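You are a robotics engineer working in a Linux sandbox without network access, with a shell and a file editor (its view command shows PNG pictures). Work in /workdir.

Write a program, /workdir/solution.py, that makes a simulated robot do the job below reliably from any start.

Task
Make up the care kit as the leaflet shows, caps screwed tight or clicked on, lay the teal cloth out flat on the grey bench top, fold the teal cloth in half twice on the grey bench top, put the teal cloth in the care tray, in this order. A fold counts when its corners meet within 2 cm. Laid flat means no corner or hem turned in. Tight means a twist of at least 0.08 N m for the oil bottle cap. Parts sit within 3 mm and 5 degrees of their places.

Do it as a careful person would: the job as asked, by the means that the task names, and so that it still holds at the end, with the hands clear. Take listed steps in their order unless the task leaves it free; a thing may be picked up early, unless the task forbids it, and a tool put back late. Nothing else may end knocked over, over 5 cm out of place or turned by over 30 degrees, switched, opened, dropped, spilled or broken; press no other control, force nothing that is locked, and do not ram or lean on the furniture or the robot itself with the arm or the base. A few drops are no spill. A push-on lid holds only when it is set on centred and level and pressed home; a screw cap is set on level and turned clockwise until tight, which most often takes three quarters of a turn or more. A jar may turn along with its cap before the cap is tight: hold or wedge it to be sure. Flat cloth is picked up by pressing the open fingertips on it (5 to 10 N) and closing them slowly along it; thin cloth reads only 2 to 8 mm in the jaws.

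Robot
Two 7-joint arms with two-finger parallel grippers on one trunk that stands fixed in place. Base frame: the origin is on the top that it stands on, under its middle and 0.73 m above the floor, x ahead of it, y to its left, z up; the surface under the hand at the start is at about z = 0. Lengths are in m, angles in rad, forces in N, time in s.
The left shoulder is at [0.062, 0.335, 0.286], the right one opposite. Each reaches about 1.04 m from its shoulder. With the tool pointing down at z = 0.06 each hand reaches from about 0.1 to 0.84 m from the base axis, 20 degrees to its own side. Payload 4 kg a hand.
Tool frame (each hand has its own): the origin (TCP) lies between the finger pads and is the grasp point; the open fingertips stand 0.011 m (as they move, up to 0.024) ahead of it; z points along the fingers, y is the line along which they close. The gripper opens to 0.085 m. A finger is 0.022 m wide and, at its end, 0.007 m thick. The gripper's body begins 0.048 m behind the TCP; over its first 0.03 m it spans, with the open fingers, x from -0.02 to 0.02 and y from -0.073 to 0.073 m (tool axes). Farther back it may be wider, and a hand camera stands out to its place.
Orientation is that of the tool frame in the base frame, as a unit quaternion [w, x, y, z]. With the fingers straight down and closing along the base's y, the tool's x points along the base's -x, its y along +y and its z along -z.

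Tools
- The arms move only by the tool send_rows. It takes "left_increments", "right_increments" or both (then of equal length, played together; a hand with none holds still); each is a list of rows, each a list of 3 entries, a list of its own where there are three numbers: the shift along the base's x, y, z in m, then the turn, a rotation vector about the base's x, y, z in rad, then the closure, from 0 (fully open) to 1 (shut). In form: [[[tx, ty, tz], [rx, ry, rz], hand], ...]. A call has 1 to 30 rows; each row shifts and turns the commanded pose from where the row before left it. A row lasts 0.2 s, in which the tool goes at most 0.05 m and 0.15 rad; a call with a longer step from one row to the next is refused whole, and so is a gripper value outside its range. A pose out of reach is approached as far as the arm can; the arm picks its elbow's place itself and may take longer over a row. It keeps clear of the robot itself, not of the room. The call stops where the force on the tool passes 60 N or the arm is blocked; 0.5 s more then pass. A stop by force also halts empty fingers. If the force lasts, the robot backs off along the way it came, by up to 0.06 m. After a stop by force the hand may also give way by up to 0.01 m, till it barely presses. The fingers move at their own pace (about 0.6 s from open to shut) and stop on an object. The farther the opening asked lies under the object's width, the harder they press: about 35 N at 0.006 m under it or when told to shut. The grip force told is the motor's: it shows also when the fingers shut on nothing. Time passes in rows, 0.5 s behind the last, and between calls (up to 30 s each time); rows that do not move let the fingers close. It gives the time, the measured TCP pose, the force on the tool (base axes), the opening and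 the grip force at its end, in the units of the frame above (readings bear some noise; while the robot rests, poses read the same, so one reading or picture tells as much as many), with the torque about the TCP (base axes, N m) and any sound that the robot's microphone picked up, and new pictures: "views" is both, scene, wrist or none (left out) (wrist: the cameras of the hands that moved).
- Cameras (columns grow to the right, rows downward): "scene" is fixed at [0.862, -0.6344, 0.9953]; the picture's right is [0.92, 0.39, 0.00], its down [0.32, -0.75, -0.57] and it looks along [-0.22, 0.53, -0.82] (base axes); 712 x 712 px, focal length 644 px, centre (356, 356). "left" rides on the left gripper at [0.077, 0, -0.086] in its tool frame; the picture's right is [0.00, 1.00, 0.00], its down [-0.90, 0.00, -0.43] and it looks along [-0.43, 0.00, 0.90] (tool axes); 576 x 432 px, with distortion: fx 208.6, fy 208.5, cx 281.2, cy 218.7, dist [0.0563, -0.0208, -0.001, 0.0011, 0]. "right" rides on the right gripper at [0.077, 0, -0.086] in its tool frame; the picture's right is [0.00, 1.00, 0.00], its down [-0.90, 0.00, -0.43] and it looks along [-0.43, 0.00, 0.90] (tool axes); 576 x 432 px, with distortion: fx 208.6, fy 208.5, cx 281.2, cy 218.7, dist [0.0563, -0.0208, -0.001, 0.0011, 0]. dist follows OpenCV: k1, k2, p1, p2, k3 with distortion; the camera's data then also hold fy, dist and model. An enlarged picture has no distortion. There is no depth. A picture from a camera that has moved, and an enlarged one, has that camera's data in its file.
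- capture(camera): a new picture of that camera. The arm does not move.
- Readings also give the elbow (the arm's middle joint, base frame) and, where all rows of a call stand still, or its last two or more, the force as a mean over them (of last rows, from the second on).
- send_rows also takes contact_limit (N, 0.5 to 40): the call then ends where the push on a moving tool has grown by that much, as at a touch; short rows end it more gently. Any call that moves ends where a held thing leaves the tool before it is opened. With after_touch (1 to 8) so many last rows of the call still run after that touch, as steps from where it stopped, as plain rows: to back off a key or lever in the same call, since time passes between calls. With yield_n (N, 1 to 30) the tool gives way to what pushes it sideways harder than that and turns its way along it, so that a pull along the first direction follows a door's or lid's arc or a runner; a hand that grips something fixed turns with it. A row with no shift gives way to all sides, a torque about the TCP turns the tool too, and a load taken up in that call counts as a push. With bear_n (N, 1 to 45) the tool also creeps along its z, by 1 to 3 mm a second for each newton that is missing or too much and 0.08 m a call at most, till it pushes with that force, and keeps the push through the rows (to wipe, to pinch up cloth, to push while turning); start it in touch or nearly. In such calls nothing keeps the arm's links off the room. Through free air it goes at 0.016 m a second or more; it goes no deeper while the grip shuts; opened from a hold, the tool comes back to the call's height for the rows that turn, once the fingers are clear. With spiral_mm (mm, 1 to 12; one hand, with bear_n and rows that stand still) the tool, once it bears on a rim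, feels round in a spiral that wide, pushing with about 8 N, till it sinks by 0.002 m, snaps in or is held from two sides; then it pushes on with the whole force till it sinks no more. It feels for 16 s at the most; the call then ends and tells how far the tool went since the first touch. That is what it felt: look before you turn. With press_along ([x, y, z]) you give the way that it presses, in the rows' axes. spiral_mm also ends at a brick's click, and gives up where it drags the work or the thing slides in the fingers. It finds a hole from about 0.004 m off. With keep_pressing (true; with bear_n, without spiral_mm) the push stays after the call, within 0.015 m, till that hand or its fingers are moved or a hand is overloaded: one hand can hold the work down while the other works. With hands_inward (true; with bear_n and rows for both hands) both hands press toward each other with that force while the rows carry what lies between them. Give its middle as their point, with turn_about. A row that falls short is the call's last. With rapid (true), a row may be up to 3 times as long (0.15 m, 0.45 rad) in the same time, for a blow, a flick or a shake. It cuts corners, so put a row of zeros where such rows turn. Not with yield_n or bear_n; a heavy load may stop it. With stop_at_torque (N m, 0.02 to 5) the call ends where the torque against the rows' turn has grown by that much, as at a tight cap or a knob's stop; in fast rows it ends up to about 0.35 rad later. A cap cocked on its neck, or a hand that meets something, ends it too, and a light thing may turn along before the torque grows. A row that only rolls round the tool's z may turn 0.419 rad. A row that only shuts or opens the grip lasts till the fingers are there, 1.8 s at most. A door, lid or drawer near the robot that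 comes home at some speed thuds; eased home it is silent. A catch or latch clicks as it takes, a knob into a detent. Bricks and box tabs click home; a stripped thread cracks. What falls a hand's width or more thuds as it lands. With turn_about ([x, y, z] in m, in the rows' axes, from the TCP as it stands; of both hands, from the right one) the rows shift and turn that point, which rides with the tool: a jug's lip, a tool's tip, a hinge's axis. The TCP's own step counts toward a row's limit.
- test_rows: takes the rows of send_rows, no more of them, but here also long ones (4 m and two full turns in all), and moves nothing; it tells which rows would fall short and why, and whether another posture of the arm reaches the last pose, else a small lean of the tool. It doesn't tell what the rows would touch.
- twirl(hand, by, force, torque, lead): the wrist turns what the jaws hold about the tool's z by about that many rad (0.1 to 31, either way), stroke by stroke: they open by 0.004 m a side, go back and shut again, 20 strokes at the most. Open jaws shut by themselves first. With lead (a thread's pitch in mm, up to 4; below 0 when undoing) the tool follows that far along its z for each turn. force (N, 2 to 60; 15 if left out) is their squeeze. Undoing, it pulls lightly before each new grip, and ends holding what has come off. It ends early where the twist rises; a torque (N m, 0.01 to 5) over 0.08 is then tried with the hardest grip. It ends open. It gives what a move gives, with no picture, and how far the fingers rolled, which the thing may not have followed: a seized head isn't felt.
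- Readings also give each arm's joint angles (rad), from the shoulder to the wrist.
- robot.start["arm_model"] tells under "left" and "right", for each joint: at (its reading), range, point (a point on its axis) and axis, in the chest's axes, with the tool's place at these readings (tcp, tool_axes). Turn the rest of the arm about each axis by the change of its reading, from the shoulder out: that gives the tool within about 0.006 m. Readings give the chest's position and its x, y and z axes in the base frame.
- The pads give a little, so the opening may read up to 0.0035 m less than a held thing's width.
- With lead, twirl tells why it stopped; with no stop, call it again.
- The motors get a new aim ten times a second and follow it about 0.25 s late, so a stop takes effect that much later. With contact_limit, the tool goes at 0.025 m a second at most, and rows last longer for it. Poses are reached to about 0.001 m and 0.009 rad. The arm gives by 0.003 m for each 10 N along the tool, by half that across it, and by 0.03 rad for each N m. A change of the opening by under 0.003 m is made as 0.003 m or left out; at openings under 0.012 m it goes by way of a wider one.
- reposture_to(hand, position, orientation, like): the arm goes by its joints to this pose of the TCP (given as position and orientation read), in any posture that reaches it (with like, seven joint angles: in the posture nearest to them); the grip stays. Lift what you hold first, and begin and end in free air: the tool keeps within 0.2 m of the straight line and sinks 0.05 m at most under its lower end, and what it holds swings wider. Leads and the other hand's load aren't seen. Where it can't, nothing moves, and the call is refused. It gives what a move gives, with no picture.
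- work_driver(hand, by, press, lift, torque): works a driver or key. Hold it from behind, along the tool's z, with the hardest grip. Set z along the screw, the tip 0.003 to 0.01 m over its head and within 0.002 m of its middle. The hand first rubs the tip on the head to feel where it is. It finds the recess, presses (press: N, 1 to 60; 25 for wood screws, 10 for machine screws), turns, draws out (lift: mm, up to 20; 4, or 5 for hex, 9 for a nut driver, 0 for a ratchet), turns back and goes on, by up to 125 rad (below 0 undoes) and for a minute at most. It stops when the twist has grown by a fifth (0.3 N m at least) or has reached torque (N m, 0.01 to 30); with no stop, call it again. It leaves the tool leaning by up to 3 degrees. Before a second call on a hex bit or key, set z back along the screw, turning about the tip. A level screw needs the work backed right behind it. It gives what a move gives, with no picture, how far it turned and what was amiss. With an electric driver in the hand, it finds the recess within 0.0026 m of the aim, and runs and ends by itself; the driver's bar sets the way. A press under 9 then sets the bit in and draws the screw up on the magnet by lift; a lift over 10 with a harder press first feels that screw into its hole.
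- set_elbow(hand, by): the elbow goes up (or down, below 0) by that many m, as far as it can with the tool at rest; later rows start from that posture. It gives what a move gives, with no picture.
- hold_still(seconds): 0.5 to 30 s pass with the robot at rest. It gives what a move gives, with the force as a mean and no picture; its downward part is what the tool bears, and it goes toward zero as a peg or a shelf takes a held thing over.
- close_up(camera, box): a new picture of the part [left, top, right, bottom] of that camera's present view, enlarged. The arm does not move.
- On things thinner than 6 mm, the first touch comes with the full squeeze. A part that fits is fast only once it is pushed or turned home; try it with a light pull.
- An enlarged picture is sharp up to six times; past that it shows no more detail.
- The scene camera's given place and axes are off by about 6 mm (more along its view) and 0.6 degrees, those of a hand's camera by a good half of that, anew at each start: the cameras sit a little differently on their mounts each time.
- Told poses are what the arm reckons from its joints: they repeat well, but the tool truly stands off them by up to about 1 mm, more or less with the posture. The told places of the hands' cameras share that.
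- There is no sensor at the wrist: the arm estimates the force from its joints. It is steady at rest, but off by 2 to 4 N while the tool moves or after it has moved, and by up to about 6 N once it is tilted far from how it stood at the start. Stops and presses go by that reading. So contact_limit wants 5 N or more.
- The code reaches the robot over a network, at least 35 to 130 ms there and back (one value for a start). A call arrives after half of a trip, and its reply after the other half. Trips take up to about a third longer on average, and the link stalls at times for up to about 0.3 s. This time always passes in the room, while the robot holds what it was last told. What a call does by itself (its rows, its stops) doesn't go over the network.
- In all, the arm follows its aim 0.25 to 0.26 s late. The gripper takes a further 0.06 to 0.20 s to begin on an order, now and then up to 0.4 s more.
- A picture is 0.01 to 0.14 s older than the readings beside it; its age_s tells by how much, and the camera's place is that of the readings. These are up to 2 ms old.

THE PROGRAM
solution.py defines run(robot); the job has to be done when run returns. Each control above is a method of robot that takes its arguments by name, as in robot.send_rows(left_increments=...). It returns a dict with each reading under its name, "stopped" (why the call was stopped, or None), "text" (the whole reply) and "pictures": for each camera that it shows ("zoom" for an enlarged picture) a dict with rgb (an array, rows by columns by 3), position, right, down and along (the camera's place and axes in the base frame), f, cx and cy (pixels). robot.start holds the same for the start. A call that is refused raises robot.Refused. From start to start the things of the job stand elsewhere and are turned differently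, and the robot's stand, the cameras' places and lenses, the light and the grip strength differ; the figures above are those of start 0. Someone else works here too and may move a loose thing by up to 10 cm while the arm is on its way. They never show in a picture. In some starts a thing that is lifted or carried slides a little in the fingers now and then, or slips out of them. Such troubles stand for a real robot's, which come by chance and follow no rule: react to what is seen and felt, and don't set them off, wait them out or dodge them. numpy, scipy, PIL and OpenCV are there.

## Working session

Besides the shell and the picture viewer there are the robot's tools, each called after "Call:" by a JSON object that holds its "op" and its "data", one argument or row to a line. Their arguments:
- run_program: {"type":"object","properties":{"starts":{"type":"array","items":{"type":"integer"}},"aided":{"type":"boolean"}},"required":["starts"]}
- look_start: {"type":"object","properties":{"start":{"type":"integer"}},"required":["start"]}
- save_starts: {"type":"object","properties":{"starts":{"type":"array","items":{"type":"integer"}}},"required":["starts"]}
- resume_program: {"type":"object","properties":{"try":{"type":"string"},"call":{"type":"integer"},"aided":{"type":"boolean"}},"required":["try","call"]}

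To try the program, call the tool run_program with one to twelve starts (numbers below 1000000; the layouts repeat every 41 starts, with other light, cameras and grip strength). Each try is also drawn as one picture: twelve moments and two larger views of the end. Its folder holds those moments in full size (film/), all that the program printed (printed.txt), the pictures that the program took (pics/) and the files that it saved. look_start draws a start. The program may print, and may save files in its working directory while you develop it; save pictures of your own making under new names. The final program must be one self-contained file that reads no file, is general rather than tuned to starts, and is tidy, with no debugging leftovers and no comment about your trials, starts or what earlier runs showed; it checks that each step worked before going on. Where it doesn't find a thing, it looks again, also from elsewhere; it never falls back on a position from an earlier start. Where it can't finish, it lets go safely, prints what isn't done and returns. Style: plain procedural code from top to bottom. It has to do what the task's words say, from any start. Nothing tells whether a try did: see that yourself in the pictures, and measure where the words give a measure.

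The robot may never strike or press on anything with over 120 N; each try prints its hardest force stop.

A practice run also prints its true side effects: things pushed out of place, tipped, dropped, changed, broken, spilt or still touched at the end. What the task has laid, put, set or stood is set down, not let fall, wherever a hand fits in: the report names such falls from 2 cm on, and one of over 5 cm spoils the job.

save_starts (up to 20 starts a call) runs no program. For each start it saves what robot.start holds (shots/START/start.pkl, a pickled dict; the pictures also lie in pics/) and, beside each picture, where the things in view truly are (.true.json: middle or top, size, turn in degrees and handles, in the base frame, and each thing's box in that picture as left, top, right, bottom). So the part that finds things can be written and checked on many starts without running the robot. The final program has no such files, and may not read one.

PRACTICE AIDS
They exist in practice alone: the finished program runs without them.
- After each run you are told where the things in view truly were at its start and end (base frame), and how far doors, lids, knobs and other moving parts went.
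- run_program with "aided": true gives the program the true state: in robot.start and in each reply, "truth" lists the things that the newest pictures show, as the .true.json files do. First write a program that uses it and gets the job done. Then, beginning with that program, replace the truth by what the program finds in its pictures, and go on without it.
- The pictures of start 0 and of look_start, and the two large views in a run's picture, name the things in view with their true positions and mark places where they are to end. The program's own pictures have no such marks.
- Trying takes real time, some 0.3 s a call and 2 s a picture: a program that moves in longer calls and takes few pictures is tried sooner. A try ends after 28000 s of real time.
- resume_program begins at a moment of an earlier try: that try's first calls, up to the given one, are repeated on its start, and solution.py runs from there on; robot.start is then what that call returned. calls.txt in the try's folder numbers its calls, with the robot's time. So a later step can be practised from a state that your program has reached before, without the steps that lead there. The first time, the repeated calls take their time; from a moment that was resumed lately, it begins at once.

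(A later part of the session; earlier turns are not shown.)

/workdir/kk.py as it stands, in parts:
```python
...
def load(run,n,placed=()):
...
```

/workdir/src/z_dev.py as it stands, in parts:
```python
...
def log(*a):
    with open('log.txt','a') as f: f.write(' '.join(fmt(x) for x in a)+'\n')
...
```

View /workdir/tmp/m.png

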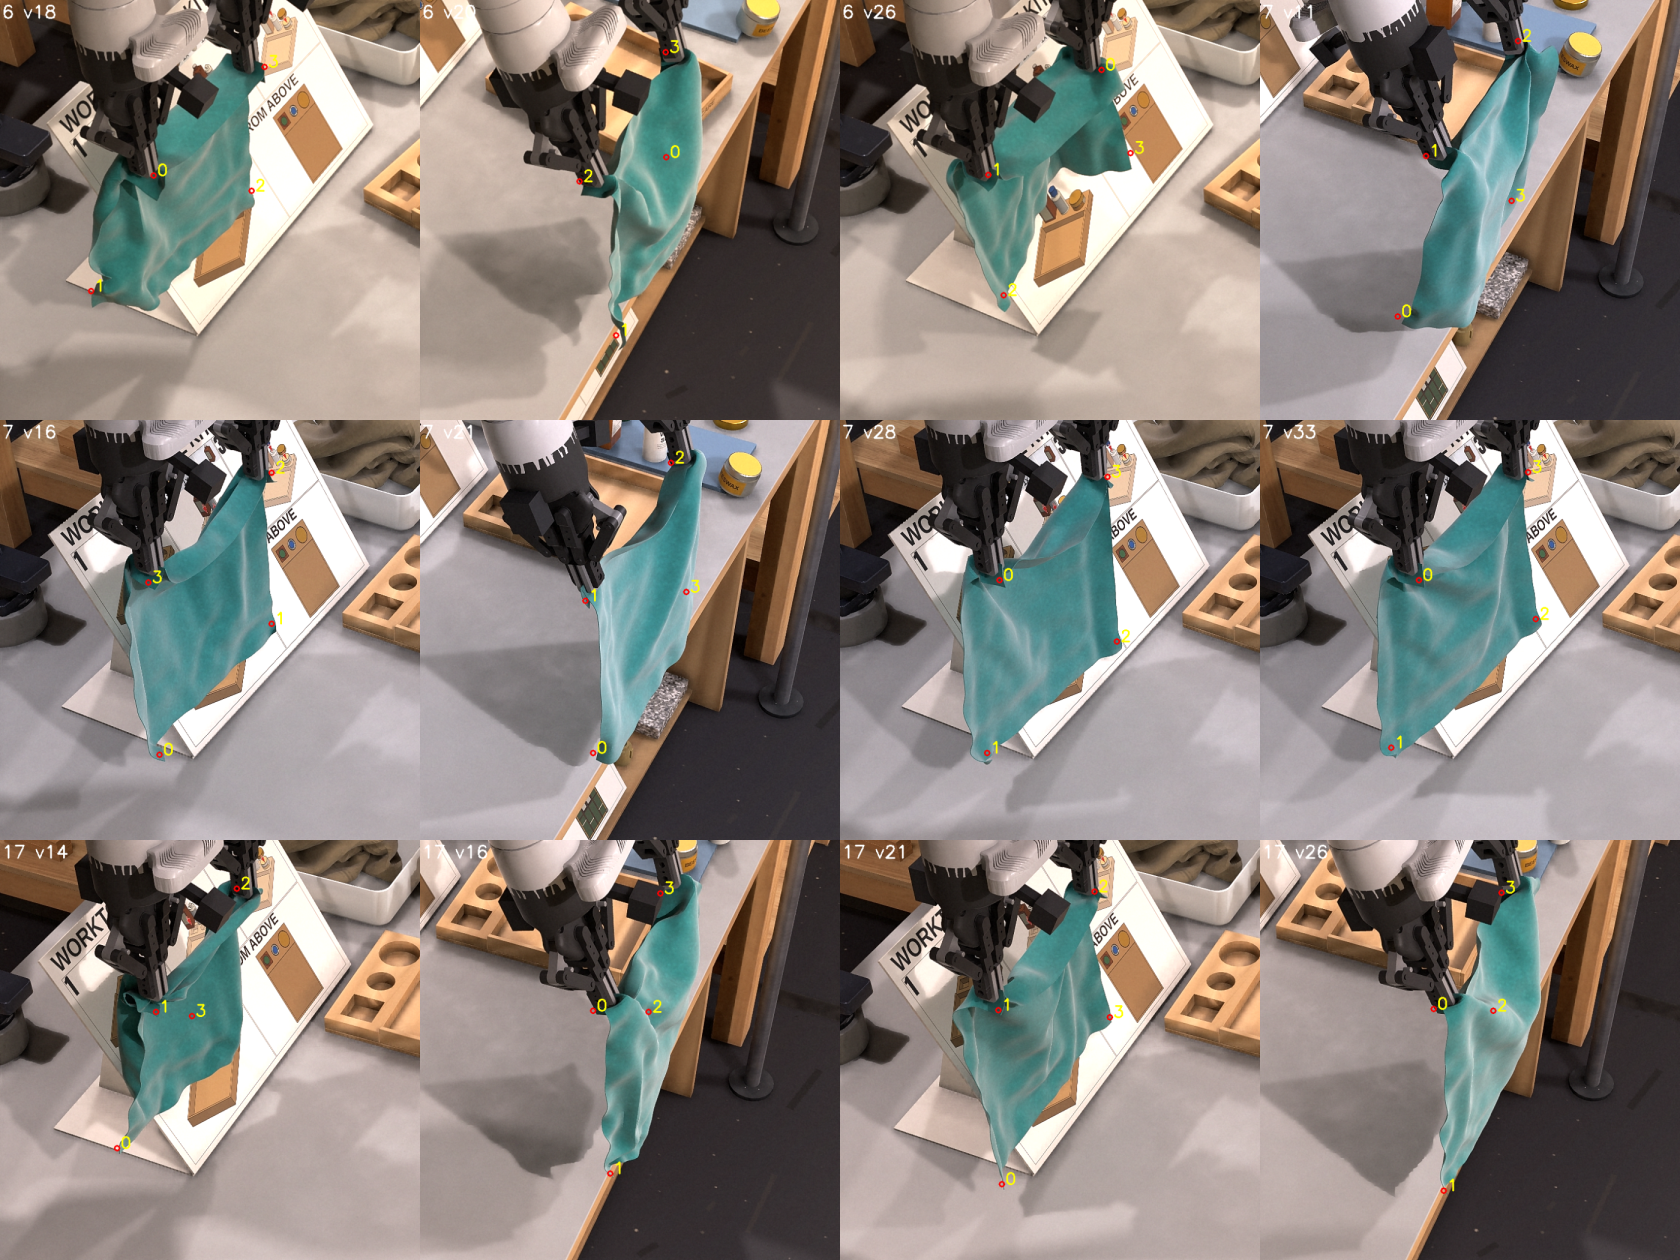

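```bash
cd /workdir && for s in 2 4 6 7 9 15; do echo "== $s"; awk '/^GAPS/{n=0; delete b} {b[n++]=$0} /^PUTDOWN/{for(i=0;i<n;i++) print b[i]; print ""}' runs/026_start$s/log.txt | grep -v snap | sed -E 's/ e \[[^]]*\]//g; s/w=[0-9]+ //; s/q7 [-0-9.]+//g' | cut -c1-260; done
```

```text
== 2
GAPS (0.0021 0.0021) (16.3 22.2) 0.04 7
  mv t=72.2 (l 11 [0.5108, 0.0631, 0.3164] gap 0.0021 16.2 F [0.7, 1.0, -1.7]  OFF) (r 11 [0.4961, -0.1508, 0.3154] gap 0.0023 0.1 F [0.7, -0.1, 0.1]  OFF) stopped in row 11 (right hand): the held thing left the tool; the commanded pose is now the measured one
PUTDOWN False

GAPS (0.0027 0.0036) (14.6 5.9) 0.04 7
  mv t=318.5 (l 12 [0.5894, 0.0587, 0.3171] gap 0.0021 12.9 F [0.2, -1.1, -0.7]  ) (r 12 [0.5909, -0.1179, 0.3165] gap 0.0027 3.9 F [-0.5, 2.1, 1.3]  )
  mv t=320.0 (l 31 [0.5889, 0.0603, 0.3176] gap 0.0021 26.0 F [0.9, -3.5, -1.5]  OFF) (r 31 [0.5897, -0.1193, 0.317] gap 0.0032 5.4 F [-0.2, 5.7, 0.0]  OFF) stopped in row 5 (right hand): the force on the tool changed by as much as was asked; the commanded pos
SPAN 0.1686 0.3 0.1709 [0.9, -3.5, -1.5] [-0.2, 5.7, 0.0]
  mv t=322.0 (l 10 [0.7232, 0.0622, 0.3177] gap 0.0084 0.2 F [0.5, 1.3, -2.6]  ) (r 10 [0.7261, -0.1205, 0.3166] gap 0.0021 0.1 F [0.0, -0.3, 1.9]  ) stopped in row 8 (right hand): the held thing left the tool; the commanded pose is now the measured one
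PUTDOWN False

== 4
GAPS (0.0023 0.002) (9.0 27.6) 0.04 7
  mv t=196.6 (l 18 [0.6589, 0.0934, 0.1334] gap 0.002 8.6 F [-1.0, 1.7, 0.8]  OFF) (r 18 [0.4551, 0.0681, 0.1288] gap 0.002 0.1 F [-2.9, 0.3, -0.9]  OFF) stopped in row 4 (right hand): the held thing left the tool; the commanded pose is now the measured one
PUTDOWN False

GAPS (0.0043 0.0023) (9.1 8.5) 0.04 7
  mv t=294.6 (l 19 [0.4425, 0.094, 0.1706] gap 0.0017 0.0 F [-0.1, 0.0, -0.3]  OFF) (r 19 [0.647, 0.0684, 0.1706] gap 0.002 7.6 F [-2.0, 0.5, -2.9]  OFF) stopped in row 7 (left hand): the held thing left the tool; the commanded pose is now the measured one
PUTDOWN False

== 6
GAPS (0.0036 0.0019) (9.3 14.7) 0.04 7
  mv t=115.9 (l 15 [0.5053, 0.0606, 0.3155] gap 0.0029 2.0 F [-0.5, -1.1, -2.8]  ) (r 15 [0.5059, -0.1446, 0.3167] gap 0.0019 14.0 F [0.6, 1.3, -1.8]  )
  mv t=117.8 (l 24 [0.5059, 0.0675, 0.3159] gap 0.0019 24.4 F [0.2, -2.8, -2.7]  OFF) (r 24 [0.5055, -0.1518, 0.3164] gap 0.0019 13.6 F [1.5, 3.3, 2.6]  OFF) stopped in row 6 (right hand): the force on the tool changed by as much as was asked; the commanded po
SPAN 0.2008 0.3 0.2112 [0.2, -2.8, -2.7] [1.5, 3.3, 2.6]
  mv t=119.7 (l 10 [0.3636, 0.064, 0.3159] gap 0.0019 0.1 F [1.5, 0.2, -3.5]  ) (r 10 [0.364, -0.1486, 0.3162] gap 0.0019 14.5 F [1.2, 1.9, 0.2]  ) stopped in row 7 (left hand): the held thing left the tool; the commanded pose is now the measured one
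PUTDOWN False

GAPS (0.0019 0.0096) (10.3 16.4) 0.04 7
  mv t=152.7 (l 18 [0.5038, 0.0497, 0.3147] gap 0.0019 10.2 F [-0.7, -1.2, -1.0]  ) (r 18 [0.5088, -0.1346, 0.318] gap 0.0089 14.8 F [1.2, 2.2, -0.3]  )
  mv t=154.4 (l 29 [0.5044, 0.0614, 0.3152] gap 0.0019 9.7 F [0.0, 0.2, -0.2]  OFF) (r 29 [0.5086, -0.1467, 0.318] gap 0.0029 0.0 F [2.0, 1.8, -0.1]  OFF) stopped in row 7 (right hand): the held thing left the tool; the commanded pose is now the measured one
SPAN 0.183 0.3 0.2085 [0.0, 0.2, -0.2] [2.0, 1.8, -0.1]
  mv t=157.2 (l 11 [0.363, 0.0618, 0.3152] gap 0.0019 10.0 F [0.4, 1.2, -1.2]  ) (r 11 [0.3631, -0.1464, 0.316] gap 0.0029 0.2 F [1.0, 2.0, 0.1]  )
PUTDOWN False

GAPS (0.0032 0.0084) (7.6 2.4) 0.04 7
  mv t=356.7 (l 14 [0.6542, 0.0843, 0.1225] gap 0.0029 2.3 F [0.5, 0.6, -1.3]  OFF) (r 14 [0.6685, -0.116, 0.1234] gap 0.0012 0.0 F [1.5, 1.2, -0.2]  OFF) stopped in row 4 (right hand): the held thing left the tool; the commanded pose is now the measured one
PUTDOWN False

== 7
GAPS (0.0019 0.0019) (32.8 30.7) 0.04 7
  mv t=254.5 (l 15 [0.6763, 0.0624, 0.1452] gap 0.0028 0.1 F [0.6, -0.7, 0.5]  OFF) (r 15 [0.6355, -0.1407, 0.1405] gap 0.0009 0.1 F [0.4, 0.6, 1.7]  OFF) stopped in row 5 (right hand): the held thing left the tool; the commanded pose is now the measured one
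PUTDOWN False

== 9
GAPS (0.0019 0.004) (17.2 12.6) 0.04 7
  mv t=165.6 (l 13 [0.5083, 0.0714, 0.3159] gap 0.0019 17.0 F [0.0, -2.2, 0.0]  ) (r 13 [0.5065, -0.1312, 0.3161] gap 0.0032 6.0 F [0.8, 3.8, 1.9]  )
  mv t=167.7 (l 11 [0.3629, 0.0669, 0.3164] gap 0.0019 16.9 F [0.7, 1.0, -0.4]  ) (r 11 [0.3625, -0.1259, 0.3157] gap 0.0024 0.1 F [1.5, 0.7, 1.6]  ) stopped in row 8 (right hand): the held thing left the tool; the commanded pose is now the measured one
PUTDOWN False

== 15
GAPS (0.002 0.002) (22.4 23.1) 0.04 7
  mv t=77.2 (l 15 [0.5878, 0.0569, 0.317] gap 0.002 22.6 F [-0.2, -2.0, -0.7]  ) (r 15 [0.589, -0.1147, 0.3155] gap 0.0011 0.0 F [0.6, 0.9, -1.2]  ) stopped in row 15 (right hand): the held thing left the tool; the commanded pose is now the measured one
PUTDOWN False

GAPS (0.002 0.0044) (23.1 7.8) 0.052 7
  mv t=228.8 (l 19 [0.6185, -0.0652, 0.1718] gap 0.002 22.5 F [0.7, -2.1, 1.0]  OFF) (r 19 [0.4402, -0.1057, 0.1631] gap 0.0011 0.1 F [-0.3, 1.0, -0.4]  OFF) stopped in row 6 (right hand): the held thing left the tool; the commanded pose is now the measured on
PUTDOWN False

GAPS (0.002 0.0033) (22.8 7.5) 0.04 7
  mv t=284.3 (l 14 [0.5864, 0.0476, 0.3149] gap 0.002 22.4 F [-1.2, -8.4, -0.5]  ) (r 14 [0.5882, -0.1069, 0.31] gap 0.0024 22.2 F [0.1, 8.5, -1.5]  )
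  mv t=285.6 (l 37 [0.5862, 0.0473, 0.3148] gap 0.0048 0.1 F [-1.4, -2.8, -0.5]  OFF) (r 37 [0.5885, -0.1062, 0.3101] gap 0.0024 23.0 F [-0.4, 2.2, -1.7]  OFF) stopped in row 3 (right hand): the force on the tool changed by as much as was asked; the commanded 
SPAN 0.155 0.3 0.1528 [-1.4, -2.8, -0.5] [-0.4, 2.2, -1.7]
  mv t=288.2 (l 10 [0.7251, 0.052, 0.3181] gap 0.002 0.1 F [-2.0, -0.8, 0.3]  ) (r 10 [0.726, -0.1106, 0.3189] gap 0.0024 22.4 F [0.5, 1.9, -1.0]  )
PUTDOWN False
```

```bash
cd /workdir && for r in 013 021 022 026; do echo "$r: pinches $(cat runs/${r}_start*/log.txt | grep -c ^GAPS) left-tool $(cat runs/${r}_start*/log.txt | grep -c 'left the tool')"; done; grep -H "left the tool" runs/022_start*/log.txt runs/021_start*/log.txt | sed -E 's/ e \[[^]]*\]//g; s/w=[0-9]+ //; s/q7 [-0-9.]+//g; s/; the commanded.*//; s/log.txt//; s/runs.//' | cut -c1-230; tail -30 runs/026_start2/calls.txt | cut -c1-200 | head -20
```

```text
013: pinches 67 left-tool 5
021: pinches 95 left-tool 6
022: pinches 94 left-tool 2
026: pinches 107 left-tool 16
022_start15/:  mv t=163.9 (l 19 [0.6419, 0.0558, 0.1108] gap 0.002 F [-1.2, -1.7, -1.8]  OFF) (r 19 [0.4432, 0.0679, 0.1108] gap 0.0 F [0.8, 1.5, -1.2]  OFF) stopped in row 4 (right hand): the held thing left the tool
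022_start6/:  mv t=254.1 (l 15 [0.5828, 0.0504, 0.121] gap 0.0 F [-0.6, 1.2, -2.6]  OFF) (r 15 [0.5856, -0.0658, 0.123] gap 0.0029 F [2.1, -0.7, 0.1]  OFF) stopped in row 5 (left hand): the held thing left the tool
021_start0/:  mv t=184.4 (l 15 [0.6792, 0.1276, 0.0915] gap 0.0025 F [1.8, -0.4, -0.6]  OFF) (r 15 [0.6767, -0.186, 0.0912] gap 0.0 F [-1.0, 0.3, 0.1]  OFF) stopped in row 4 (right hand): the held thing left the tool
021_start11/:  mv t=91.4 (l 12 [0.49, 0.0882, 0.0939] gap 0.0 F [-0.2, -1.3, 0.6]  OFF) (r 12 [0.5723, -0.1182, 0.0936] gap 0.002 F [-0.6, -0.3, 0.3]  OFF) stopped in row 4 (left hand): the held thing left the tool
021_start25/:  mv t=235.8 (l 10 [0.4322, 0.0738, 0.307] gap 0.0 F [2.9, -0.4, 1.2]  OFF) (r 10 [0.4326, -0.1339, 0.307] gap 0.0015 F [2.9, -1.2, 2.7]  OFF) stopped in row 4 (left hand): the held thing left the tool
021_start4/:  mv t=98.2 (l 14 [0.4265, 0.0668, 0.1002] gap 0.0 F [0.1, 0.8, -0.4]  OFF) (r 14 [0.5676, -0.0929, 0.0965] gap 0.0017 F [-2.1, 0.3, -2.2]  OFF) stopped in row 4 (left hand): the held thing left the tool
021_start6/:  mv t=193.3 (l 14 [0.6151, 0.0791, 0.0833] gap 0.0 F [0.2, 0.8, -3.0]  OFF) (r 14 [0.6263, -0.1391, 0.0862] gap 0.0016 F [1.4, 1.0, 1.3]  OFF) stopped in row 3 (left hand): the held thing left the tool
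021_start8/:  mv t=106.7 (l 12 [0.5705, 0.0204, 0.0921] gap 0.0016 F [-2.0, -1.8, 0.1]  OFF) (r 12 [0.4733, -0.3106, 0.0939] gap 0.0 F [2.5, -2.6, -0.8]  OFF) stopped in row 4 (right hand): the held thing left the tool
134 288.3 s send_rows
135 290.9 s send_rows
136 291.0 s close_up
137 294.5 s send_rows
138 296.3 s send_rows
139 298.6 s send_rows
140 303.0 s send_rows
141 303.1 s close_up
142 305.1 s send_rows
143 305.2 s close_up
144 305.5 s test_rows
145 308.4 s send_rows
146 312.3 s send_rows
147 313.8 s send_rows
148 314.6 s send_rows
149 317.7 s send_rows
150 318.5 s send_rows
151 320.0 s send_rows
152 322.0 s send_rows
153 325.7 s send_rows
```

```bash
cd /workdir && grep -H "left the tool" runs/01[5-9]_start*/log.txt | sed -E 's/ e \[[^]]*\]//g; s/w=[0-9]+ //; s/q7 [-0-9.]+//g; s/; the commanded.*//; s/log.txt//; s/runs.//' | cut -c1-230; echo; grep -h -A3 "^PUTDOWN" runs/026_start7/log.txt | sed -E 's/ e \[[^]]*\]//g; s/w=[0-9]+ //; s/q7 [-0-9.]+//g' | cut -c1-200;  grep -h -B7 "^GAPS (0.0032 0.0084)" runs/026_start6/log.txt | sed -E 's/ e \[[^]]*\]//g; s/w=[0-9]+ //; s/q7 [-0-9.]+//g' | cut -c1-260; grep -h -B5 "^GAPS (0.0019 0.0072)" runs/026_start6/log.txt | sed -E 's/ e \[[^]]*\]//g; s/w=[0-9]+ //; s/q7 [-0-9.]+//g' | cut -c1-260
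```

```text
018_start12/:  mv t=30.8 (l 31 [0.6488, 0.3233, 0.1688] gap 0.0 F [1.3, 1.3, 0.1]  OFF) heard: thud stopped in row 19 (left hand): the held thing left the tool
018_start16/:  mv t=57.5 (l 13 [0.465, 0.3418, 0.1462] gap 0.0 F [-1.4, -0.3, -2.6]  OFF) stopped in row 9 (left hand): the held thing left the tool
018_start3/:  mv t=221.8 (l 11 [0.5517, 0.4749, 0.0982] gap 0.0 F [0.4, -0.5, -0.4]  OFF) stopped in row 6 (left hand): the held thing left the tool
018_start5/:  mv t=397.9 (l 1 [0.4268, 0.282, 0.0732] gap 0.0 F [-3.4, 0.6, 9.9]  ) stopped in row 1 (left hand): the held thing left the tool

PUTDOWN False
  mv t=256.2 (l 5 [0.6752, 0.0553, 0.0364] gap 0.0028 0.1 F [0.7, -0.7, 0.5]  ) (r 5 [0.637, -0.1341, 0.0359] gap 0.0009 0.1 F [-0.9, 1.1, 1.1]  )
  mv t=257.4 (l 1 [0.6752, 0.0553, 0.0359] gap 0.0397 0.1 F [1.1, -0.4, 0.8]  ) (r 1 [0.6371, -0.1343, 0.0357] gap 0.04 0.0 F [-0.8, 1.1, 1.2]  )
  mv t=259.7 (l 5 [0.6755, 0.1059, 0.2261] gap 0.0397 0.1 F [1.4, -0.4, 0.4]  ) (r 5 [0.6371, -0.1845, 0.2246] gap 0.0397 0.0 F [-0.2, -0.2, 0.6]  )
STROKE 0.0729 [94.0, -4.0, -176.0, 184.0] 0.2306 [1.0, 0.0, 0.0]
TRUTH 6 hem A0.89 0.87 0.015 pairs [231.0, 278.0, 285.0, 286.0, 372.0, 390.0] ((0.638 0.12 0.001) (0.689 -0.161 0.001) (0.404 -0.169 0.003) (0.407 0.109 0.001))
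  mv t=342.7 (l 13 [0.6515, 0.1001, 0.0263] gap 0.0404 0.0 F [0.9, 0.9, -1.9]  ) (r 13 [0.6688, -0.131, 0.026] gap 0.0404 0.0 F [0.9, -0.1, -1.5]  )
  mv t=350.5 (l 8 [0.6529, 0.0954, 0.0254] gap 0.0036 9.1 F [1.1, -3.0, 6.9]  ) (r 8 [0.6705, -0.1265, 0.0251] gap 0.0089 3.5 F [0.3, 3.7, 6.5]  )
  mv t=351.7 (l 3 [0.6529, 0.0954, 0.0254] gap 0.0036 9.0 F [1.1, -3.1, 6.9]  ) (r 3 [0.6705, -0.1265, 0.0251] gap 0.0089 3.4 F [0.2, 3.8, 6.5]  )
  mv t=352.9 (l 3 [0.6529, 0.0954, 0.0254] gap 0.0036 8.7 F [1.2, -3.0, 6.9]  ) (r 3 [0.6705, -0.1264, 0.0251] gap 0.0089 3.8 F [-0.3, 3.5, 7.9]  )
  mv t=355.2 (l 2 [0.651, 0.0958, 0.0324] gap 0.0032 7.6 F [0.9, -4.0, -1.6]  ) (r 2 [0.6677, -0.1262, 0.032] gap 0.0084 2.4 F [1.6, 5.6, -0.6]  )
GAPS (0.0032 0.0084) (7.6 2.4) 0.04 7
  mv t=269.4 (l 16 [0.6713, 0.0712, 0.0254] gap 0.0396 0.1 F [-0.3, 0.5, -1.2]  ) (r 16 [0.4444, 0.0573, 0.0265] gap 0.0396 0.0 F [0.6, -0.9, -0.9]  )
  mv t=277.0 (l 8 [0.6694, 0.069, 0.0246] gap 0.0019 17.2 F [-6.2, 0.4, 6.4]  ) (r 8 [0.4508, 0.0578, 0.0252] gap 0.0072 5.0 F [4.2, 0.7, 7.0]  )
  mv t=278.2 (l 3 [0.6694, 0.0691, 0.0246] gap 0.0019 17.2 F [-6.2, 0.4, 6.4]  ) (r 3 [0.4508, 0.0578, 0.0252] gap 0.0072 5.1 F [4.1, 0.5, 7.1]  )
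  mv t=279.4 (l 3 [0.6694, 0.0691, 0.0246] gap 0.0019 17.5 F [-6.2, 0.4, 6.3]  ) (r 3 [0.4508, 0.0578, 0.0252] gap 0.0072 4.9 F [4.1, 0.6, 7.0]  )
  mv t=281.2 (l 2 [0.6676, 0.0698, 0.0315] gap 0.0019 16.9 F [-5.9, -0.2, -2.1]  ) (r 2 [0.4496, 0.0568, 0.0337] gap 0.0072 4.5 F [5.2, 1.6, 0.4]  )
GAPS (0.0019 0.0072) (16.9 4.5) 0.04 7
```

```bash
cd /workdir && cat > hang.py <<'E'
import sys,re,glob,pickle,numpy as np
for d in sorted(glob.glob(f'runs/{sys.argv[1]}*'),key=lambda d:int(d.split('start')[-1].split('_')[0])):
    L=open(d+'/log.txt').read().split('\n'); on=False
    for n,l in enumerate(L):
        if l.startswith('STROKE'): w=np.array(eval(l[l.rindex('['):]))
        if l.startswith('TRUTH'): on=re.search(r' (fold|stow)',l); name=' '.join(l.split()[2:4])
        if l.startswith('GAPS'): way=w; g=l
        if on and re.match(r'  snap \d+ scene',l):
            v=pickle.load(open(f'{d}/v{int(l.split()[1]):03d}.pkl','rb')); C=1000*np.array(v['truth']['teal cloth']['own_corners'])
            P=1000*np.array([eval(p) for h,p in re.findall(r'\((\w) \d+ (\[.*?\])',L[n-1])]); ref=P.mean(0); nn=np.cross([0,0,1],way)
            print(d[5:],name,g[5:20],'z%.0f'%(ref[2]-24),' '.join('%d:(%+4.0f %+4.0f z%3.0f)'%(k,(C[k]-ref)@way,(C[k]-ref)@nn,C[k,2]) for k in range(4)))
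E
python3 hang.py 026
```

```text
026_start0 fold 0.040 (0.0022 0.0022) z162 0:( -11 -139 z 29) 1:(  +0 -135 z 28) 2:( -11 +152 z 41) 3:( -21 +150 z 40)
026_start0 fold 0.058 (0.004 0.0032)  z157 0:(  -9  +69 z 38) 1:(  +3  +71 z 39) 2:( +15  +49 z 11) 3:( +19  +75 z 43)
026_start0 stow 0 (0.0119 0.0047) z118 0:( -11  +74 z 59) 1:(  -6  +69 z 50) 2:(  +6  +39 z 25) 3:( +18  +31 z 24)
026_start0 stow 0 (0.0119 0.0047) z20 0:( -57  +79 z 13) 1:( -62  +72 z  7) 2:( -89  +46 z 26) 3:( -82  +30 z  7)
026_start7 fold 0.040 (0.0019 0.0019) z162 0:(  +3 +156 z 35) 1:(  -6 -123 z 37) 2:( -14 -136 z 27) 3:(  +2 +157 z 36)
026_start7 fold 0.070 (0.0031 0.0043) z152 0:( +17  +69 z 35) 1:( -13  +51 z 32) 2:( -10  +75 z 38) 3:( +18  +70 z 36)
026_start7 stow 1 (0.0031 0.0028) z129 0:( -10  +51 z 26) 1:( -32  +18 z 34) 2:( -33  +55 z 49) 3:( +44   +1 z  7)
026_start7 stow 1 (0.0031 0.0028) z20 0:( -92  +59 z 18) 1:( -95  +28 z 35) 2:( -85  +58 z 18) 3:( -42   +1 z  6)
026_start11 fold 0.040 (0.002 0.002) ( z162 0:(  +5 -141 z 27) 1:(  -5 +153 z 36) 2:( -28 +150 z 40) 3:(  -5 -136 z 27)
026_start11 fold 0.084 (0.0036 0.0045) z143 0:( -10  +62 z 27) 1:(  +3  +70 z 37) 2:( +15  +73 z 42) 3:( -12  +72 z 42)
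026_start11 stow 1 (0.0031 0.0095) z128 0:(  -8  +56 z 25) 1:( +37  +51 z  8) 2:( +48   +4 z  7) 3:(  -7  +64 z 58)
026_start11 stow 1 (0.0031 0.0095) z18 0:( -87  +58 z 21) 1:( -41  +50 z  7) 2:( -50   +7 z  7) 3:( -64  +70 z 28)
026_start12 fold 0.040 (0.002 0.002) ( z162 0:( +13 -145 z 31) 1:( -11 +144 z 31) 2:(  +3 +149 z 29) 3:( +13 -141 z 29)
026_start12 fold 0.058 (0.0103 0.0117) z157 0:(  +2  -38 z 27) 1:( -21  -76 z 44) 2:(  +3  -26 z  1) 3:( +14  -16 z 18)
026_start12 stow 0 (0.004 0.0035)  z117 0:( -43  -48 z 39) 1:( -31  -78 z 67) 2:( -41  -16 z 14) 3:( -38   -9 z 23)
026_start12 stow 0 (0.004 0.0035)  z18 0:( -86  -42 z 17) 1:( -57  -77 z  8) 2:(-103  -10 z 34) 3:( -93   -1 z 31)
026_start14 fold 0.040 (0.002 0.002) ( z162 0:( +22 +142 z 29) 1:( +23 +143 z 31) 2:(  +4 -148 z 29) 3:(  -3 -147 z 30)
026_start14 fold 0.084 (0.004 0.0036)  z144 0:( +10  +74 z 29) 1:(  +8  +68 z 24) 2:( -10  +61 z 24) 3:( -15  +68 z 38)
026_start14 stow 0 (0.0056 0.0036) z117 0:(  +7  +82 z 45) 1:(  -1  +80 z 46) 2:( -16  +73 z 45) 3:( -29  +71 z 65)
026_start14 stow 0 (0.0056 0.0036) z18 0:( -66  +82 z  8) 1:( -68  +78 z  9) 2:( -68  +75 z 12) 3:( -56  +75 z 13)
026_start17 fold 0.040 (0.002 0.002) ( z162 0:(  +5 -141 z 28) 1:( +21 +147 z 42) 2:( +12 +149 z 42) 3:(  -3 -136 z 27)
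026_start17 fold 0.084 (0.0032 0.0032) z143 0:(  -8  +74 z 23) 1:(  -7  +60 z 30) 2:(  -6  +67 z 39) 3:( -15  +81 z 41)
026_start17 stow 1 (0.0105 0.0035) z127 0:( -17  +68 z 39) 1:(  -9  +60 z 53) 2:( +33   -3 z  7) 3:( -24  +71 z 57)
026_start17 stow 1 (0.0105 0.0035) z18 0:( -89  +69 z  7) 1:( -74  +57 z  7) 2:( -41   -5 z  7) 3:( -74  +75 z 10)
026_start25 fold 0.040 (0.002 0.0024)  z163 0:(  -3 +153 z 42) 1:(  -9 +150 z 39) 2:(  +5 -142 z 31) 3:( +17 -127 z 34)
026_start25 fold 0.070 (0.0033 0.0033) z150 0:( +22  +51 z 22) 1:( +19  +67 z 34) 2:(  -4  +72 z 34) 3:(  +9  +55 z 45)
026_start25 stow 1 (0.0055 0.0033) z129 0:(  +7  +81 z 42) 1:( +12  +84 z 54) 2:( -19  +83 z 61) 3:(  -3  +66 z 69)
026_start25 stow 1 (0.0055 0.0033) z20 0:( -73  +86 z  7) 1:( -55  +90 z  7) 2:( -65  +87 z  9) 3:( -53  +68 z  9)
```

```bash
cd /workdir && cat exp/c9.py; ls runs | tail -20; grep -n "" runs/026_start14/calls.txt | sed -n '112,144p' | cut -d: -f2 | tr '\n' ';'; echo; grep -A1000 -m1 "^TRUTH.* fold" runs/026_start14/log.txt | sed -E 's/ e \[[^]]*\]//g; s/w=[0-9]+ //; s/q7 [-0-9.]+//g' | cut -c1-200
```

```text
def run(robot):
    dev_begin(robot); log('CWD',os.getcwd(),time.strftime('%H:%M:%S',time.gmtime()),run_no(),os.listdir('.'))
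    n=run_no(); S['sid']=n
    if n<0: n=int(time.time()*1000)
    S['hold']=(0.004,0.003,0.002)[n%3]; log('HOLD',S['hold'])
    ready_arms(); calibrate_left()
    S['things']={n:seat_of(n) for n in NAMES}
    m=free_middle(); way=EX
    for k in range(3):
        P=look_at_cloth(); way=-way
        K=four_sides(P)[0]; c=np.argmax((K+np.roll(K,1,0))@way)
        i,j=[int(np.argmin(np.linalg.norm(P-q,axis=1))) for q in (K[c-1],K[c])]
        bite=0.04; grips=[on_hem(P,i,j,bite),on_hem(P,j,i,bite)]
        stroke=plan_stroke([(*zip(*grips),way)],[(way,m+0.133*way+0.004*EZ)],bite,True)
        show(P,[p for p,_ in grips],'g%.3f'%S['hold'])
        if not stroke: continue
        pinch(stroke['poses']); snap('left',tips('left'),0.04)
        limit=CLOTH-0.019-2*bite
        stroke['span']=max(0.155,min(stroke['span']-0.6*bite,limit))
        lift_and_lay(stroke,0.262,limit,slack=0.01)
        unpinch({h: rot(EZ * stroke["turn"]) @ d * (bite / 2 + 0.007) for h, d in stroke["closings"].items()}, bite)
        if k==0 and spread(look_at_cloth())<0.6: break
    show(look_at_cloth(),[],'end'); log('END',time.strftime('%H:%M:%S',time.gmtime()))
022_start25
022_start4
022_start6
022_start7
022_start9
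023_start6
024_start6
025_start6
026_start0
026_start11
026_start12
026_start14
026_start15
026_start17
026_start2
026_start25
026_start4
026_start6
026_start7
026_start9
112 225.5 s close_up;113 225.7 s close_up;114 225.9 s test_rows;115 230.0 s send_rows;116 235.5 s send_rows;117 237.1 s send_rows;118 237.9 s send_rows;119 240.2 s send_rows;120 242.4 s send_rows;121 242.5 s close_up;122 244.7 s send_rows;123 247.5 s send_rows;124 249.9 s send_rows;125 253.9 s send_rows;126 254.0 s close_up;127 254.2 s close_up;128 254.4 s test_rows;129 258.4 s send_rows;130 263.5 s send_rows;131 264.7 s send_rows;132 265.9 s send_rows;133 267.4 s send_rows;134 268.2 s send_rows;135 272.3 s send_rows;136 275.1 s send_rows;137 275.2 s close_up;138 277.4 s send_rows;139 277.6 s close_up;140 280.0 s send_rows;141 281.7 s send_rows;142 286.1 s send_rows;143 286.2 s close_up;144 286.5 s close_up;
TRUTH 14 fold 0.040 A0.99 0.98 0.008 pairs [292.0, 293.0, 293.0, 295.0, 413.0, 417.0] ((0.688 0.119 0.001) (0.695 -0.174 0.001) (0.403 -0.185 0.001) (0.393 0.108 0.005))
  mv t=203.6 (l 27 [0.6696, -0.0285, 0.0291] gap 0.0404 0.0 F [0.3, -0.2, -2.0]  ) (r 27 [0.4156, -0.0373, 0.0271] gap 0.0408 0.1 F [0.0, -1.2, -0.7]  )
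  mv t=207.2 (l 8 [0.6729, -0.0286, 0.027] gap 0.0024 10.5 F [0.6, 1.1, 7.7]  ) (r 8 [0.417, -0.036, 0.0254] gap 0.002 12.2 F [-0.2, 0.3, 6.7]  )
  mv t=209.1 (l 2 [0.6701, -0.0283, 0.0333] gap 0.002 10.3 F [0.9, -0.5, -1.5]  ) (r 2 [0.4153, -0.0377, 0.0346] gap 0.002 12.0 F [-0.3, 0.4, -1.1]  )
GAPS (0.002 0.002) (10.3 12.0) 0.04 7
  mv t=211.5 (l 9 [0.6687, 0.0567, 0.1865] gap 0.002 9.9 F [1.1, -2.8, -1.9]  ) (r 9 [0.4167, 0.0308, 0.1862] gap 0.002 12.6 F [0.1, 1.3, -0.6]  )
  mv t=213.7 (l 8 [0.6631, 0.1384, 0.1853] gap 0.002 9.9 F [0.1, -0.3, -1.9]  ) (r 8 [0.4083, 0.1135, 0.1861] gap 0.002 12.1 F [-0.4, -0.4, -0.1]  )
  snap 20 scene
  mv t=216.4 (l 9 [0.6779, -0.0432, 0.0327] gap 0.002 9.7 F [0.0, -0.6, -0.4]  ) (r 9 [0.4263, -0.0705, 0.0316] gap 0.002 12.3 F [-0.4, 1.8, 0.0]  )
  mv t=218.2 (l 4 [0.6802, -0.0663, 0.0367] gap 0.024 0.1 F [0.2, 0.9, -1.2]  ) (r 4 [0.428, -0.0939, 0.0357] gap 0.024 0.2 F [0.2, 0.5, 1.4]  )
  mv t=219.9 (l 5 [0.6798, -0.016, 0.2262] gap 0.024 0.2 F [0.0, -2.2, -0.9]  ) (r 5 [0.4273, -0.1438, 0.2265] gap 0.024 0.0 F [0.5, -0.9, -1.3]  )
  mv t=225.4 (l 24 [0.5215, -0.0297, 0.3443] gap 0.0852 0.1 F [0.7, -1.4, -2.1]  ) (r 24 [0.4205, -0.4498, 0.2795] gap 0.0848 0.1 F [0.4, 0.5, 0.1]  )
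  snap 21 left
SIDES 0.0035 [0.2966, 0.1452, 0.2933, 0.1436]
  snap 22 left
STROKE 0.4624 [96.0, -6.0, -84.0, 96.0] 0.1084 [1.0, 0.0, 0.0]
TRUTH 14 fold 0.084 A0.50 0.5 0.015 pairs [6.0, 6.0, 295.0, 296.0, 296.0, 296.0] ((0.688 0.089 0.002) (0.689 0.083 0.001) (0.394 0.058 0.001) (0.394 0.06 0.007))
  mv t=230.0 (l 17 [0.5427, 0.0579, 0.0164] gap 0.0852 0.1 F [0.8, 0.4, 0.5]  ) (r 17 [0.553, -0.0514, 0.0171] gap 0.0852 0.1 F [0.8, -0.6, -0.7]  )
  mv t=235.5 (l 12 [0.5442, 0.0566, 0.0269] gap 0.0044 10.0 F [0.5, -1.3, 9.3]  ) (r 12 [0.5541, -0.0504, 0.0262] gap 0.004 6.8 F [-0.6, 0.3, 9.3]  )
  mv t=237.9 (l 2 [0.5419, 0.0581, 0.0334] gap 0.004 7.8 F [-0.8, -4.2, -1.1]  ) (r 2 [0.5522, -0.0511, 0.0335] gap 0.0036 6.6 F [0.7, 2.7, 0.0]  )
GAPS (0.004 0.0036) (7.8 6.6) 0.084 10
  mv t=240.2 (l 8 [0.4978, 0.0552, 0.1676] gap 0.004 7.4 F [1.2, -4.7, -0.9]  ) (r 8 [0.4986, -0.0559, 0.1674] gap 0.0036 7.1 F [0.2, 3.4, 0.0]  )
  mv t=242.4 (l 8 [0.4247, 0.0556, 0.1677] gap 0.004 7.3 F [0.4, -5.4, -1.0]  ) (r 8 [0.4255, -0.056, 0.1682] gap 0.0036 6.6 F [-1.5, 4.1, 0.4]  )
  snap 23 scene
  mv t=244.7 (l 8 [0.5882, 0.0557, 0.0367] gap 0.004 8.1 F [0.0, -4.1, 1.0]  ) (r 8 [0.5879, -0.0555, 0.0363] gap 0.0036 6.3 F [0.2, 2.6, 1.3]  )
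  mv t=247.5 (l 7 [0.6466, 0.0568, 0.0405] gap 0.0504 0.0 F [-2.6, -1.4, -1.5]  ) (r 7 [0.6473, -0.057, 0.0404] gap 0.0504 0.0 F [0.4, -0.2, 0.5]  )
  mv t=249.9 (l 5 [0.6463, 0.1068, 0.2302] gap 0.0504 0.2 F [-0.7, -1.2, -0.6]  ) (r 5 [0.6475, -0.1082, 0.2311] gap 0.0504 0.0 F [0.0, 0.6, -0.2]  )
  mv t=253.9 (l 12 [0.5203, -0.0289, 0.3433] gap 0.0852 0.0 F [-1.0, 0.3, -2.3]  ) (r 12 [0.4195, -0.4512, 0.2799] gap 0.0852 0.0 F [-0.1, 0.3, -1.2]  )
  snap 24 left
SIDES 0.0062 [0.1534, 0.1517, 0.1472, 0.1464]
  snap 25 left
STROKE 0.4135 [91.0, 2.0, -89.0, 91.0] 0.1104 [0.9991, 0.0423, -0.0]
TRUTH 14 stow 0 A0.26 0.27 0.023 pairs [4.0, 11.0, 11.0, 11.0, 13.0, 16.0] ((0.485 0.079 0.002) (0.477 0.071 0.002) (0.475 0.067 0.002) (0.484 0.071 0.01))
  mv t=258.4 (l 16 [0.5775, 0.0607, 0.0271] gap 0.0644 0.0 F [1.3, -1.0, -1.4]  ) (r 16 [0.5791, -0.0557, 0.0274] gap 0.0644 0.0 F [0.3, 0.7, -0.9]  )
  mv t=263.5 (l 10 [0.5786, 0.0593, 0.0283] gap 0.0056 10.5 F [-1.9, -0.1, 9.9]  ) (r 10 [0.5818, -0.0529, 0.0268] gap 0.0048 11.5 F [-0.4, 1.2, 9.7]  )
  mv t=264.7 (l 3 [0.5786, 0.0593, 0.0283] gap 0.0056 10.1 F [-2.0, -0.1, 10.0]  ) (r 3 [0.5818, -0.0528, 0.0268] gap 0.0048 11.7 F [-0.4, 1.2, 9.7]  )
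  mv t=265.9 (l 3 [0.5786, 0.0593, 0.0283] gap 0.0056 11.0 F [-1.9, -0.1, 10.0]  ) (r 3 [0.5818, -0.0529, 0.0268] gap 0.0048 11.7 F [-0.5, 1.2, 9.9]  )
  mv t=268.2 (l 2 [0.5772, 0.0602, 0.035] gap 0.0056 10.2 F [-0.9, -2.3, -1.9]  ) (r 2 [0.579, -0.0547, 0.0321] gap 0.0036 5.2 F [-2.4, 0.8, -1.1]  )
GAPS (0.0056 0.0036) (10.2 5.2) 0.064 10
  mv t=272.3 (l 14 [0.5127, 0.3462, 0.1646] gap 0.0056 10.2 F [0.9, -3.0, -0.8]  ) (r 14 [0.5144, 0.2278, 0.1646] gap 0.0036 5.4 F [-1.4, 0.7, -0.1]  )
  mv t=275.1 (l 7 [0.4686, 0.3456, 0.1414] gap 0.0056 9.9 F [0.7, -0.6, -2.3]  ) (r 7 [0.4712, 0.2288, 0.141] gap 0.0036 5.4 F [1.7, 0.5, 0.5]  )
  snap 26 scene
  mv t=277.4 (l 7 [0.5662, 0.3492, 0.0417] gap 0.0056 10.2 F [0.3, -2.2, -0.5]  ) (r 7 [0.5663, 0.23, 0.043] gap 0.0036 5.1 F [-1.7, 1.0, 2.0]  )
  snap 27 scene
  mv t=280.0 (l 9 [0.6063, 0.3512, 0.0373] gap 0.0788 0.0 F [-0.4, 0.8, -0.1]  ) (r 9 [0.6067, 0.2318, 0.0403] gap 0.0788 0.1 F [-0.3, -0.8, 0.5]  )
  mv t=281.7 (l 5 [0.6066, 0.4008, 0.2286] gap 0.0788 0.1 F [0.0, -2.6, -2.2]  ) (r 5 [0.6067, 0.1811, 0.2305] gap 0.0788 0.1 F [-0.3, -2.8, -1.2]  )
  mv t=286.1 (l 15 [0.5507, 0.2916, 0.3435] gap 0.0852 0.0 F [0.0, 1.2, -0.6]  ) (r 15 [0.4205, -0.4491, 0.2804] gap 0.0852 0.0 F [-2.0, 0.3, -1.4]  )
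  snap 28 left
TRUTH 14 end A0.22 0.23 0.034 pairs [4.0, 5.0, 8.0, 13.0, 14.0, 14.0] ((0.498 0.37 0.008) (0.496 0.366 0.009) (0.496 0.363 0.012) (0.509 0.363 0.014))
  snap 29 left
```

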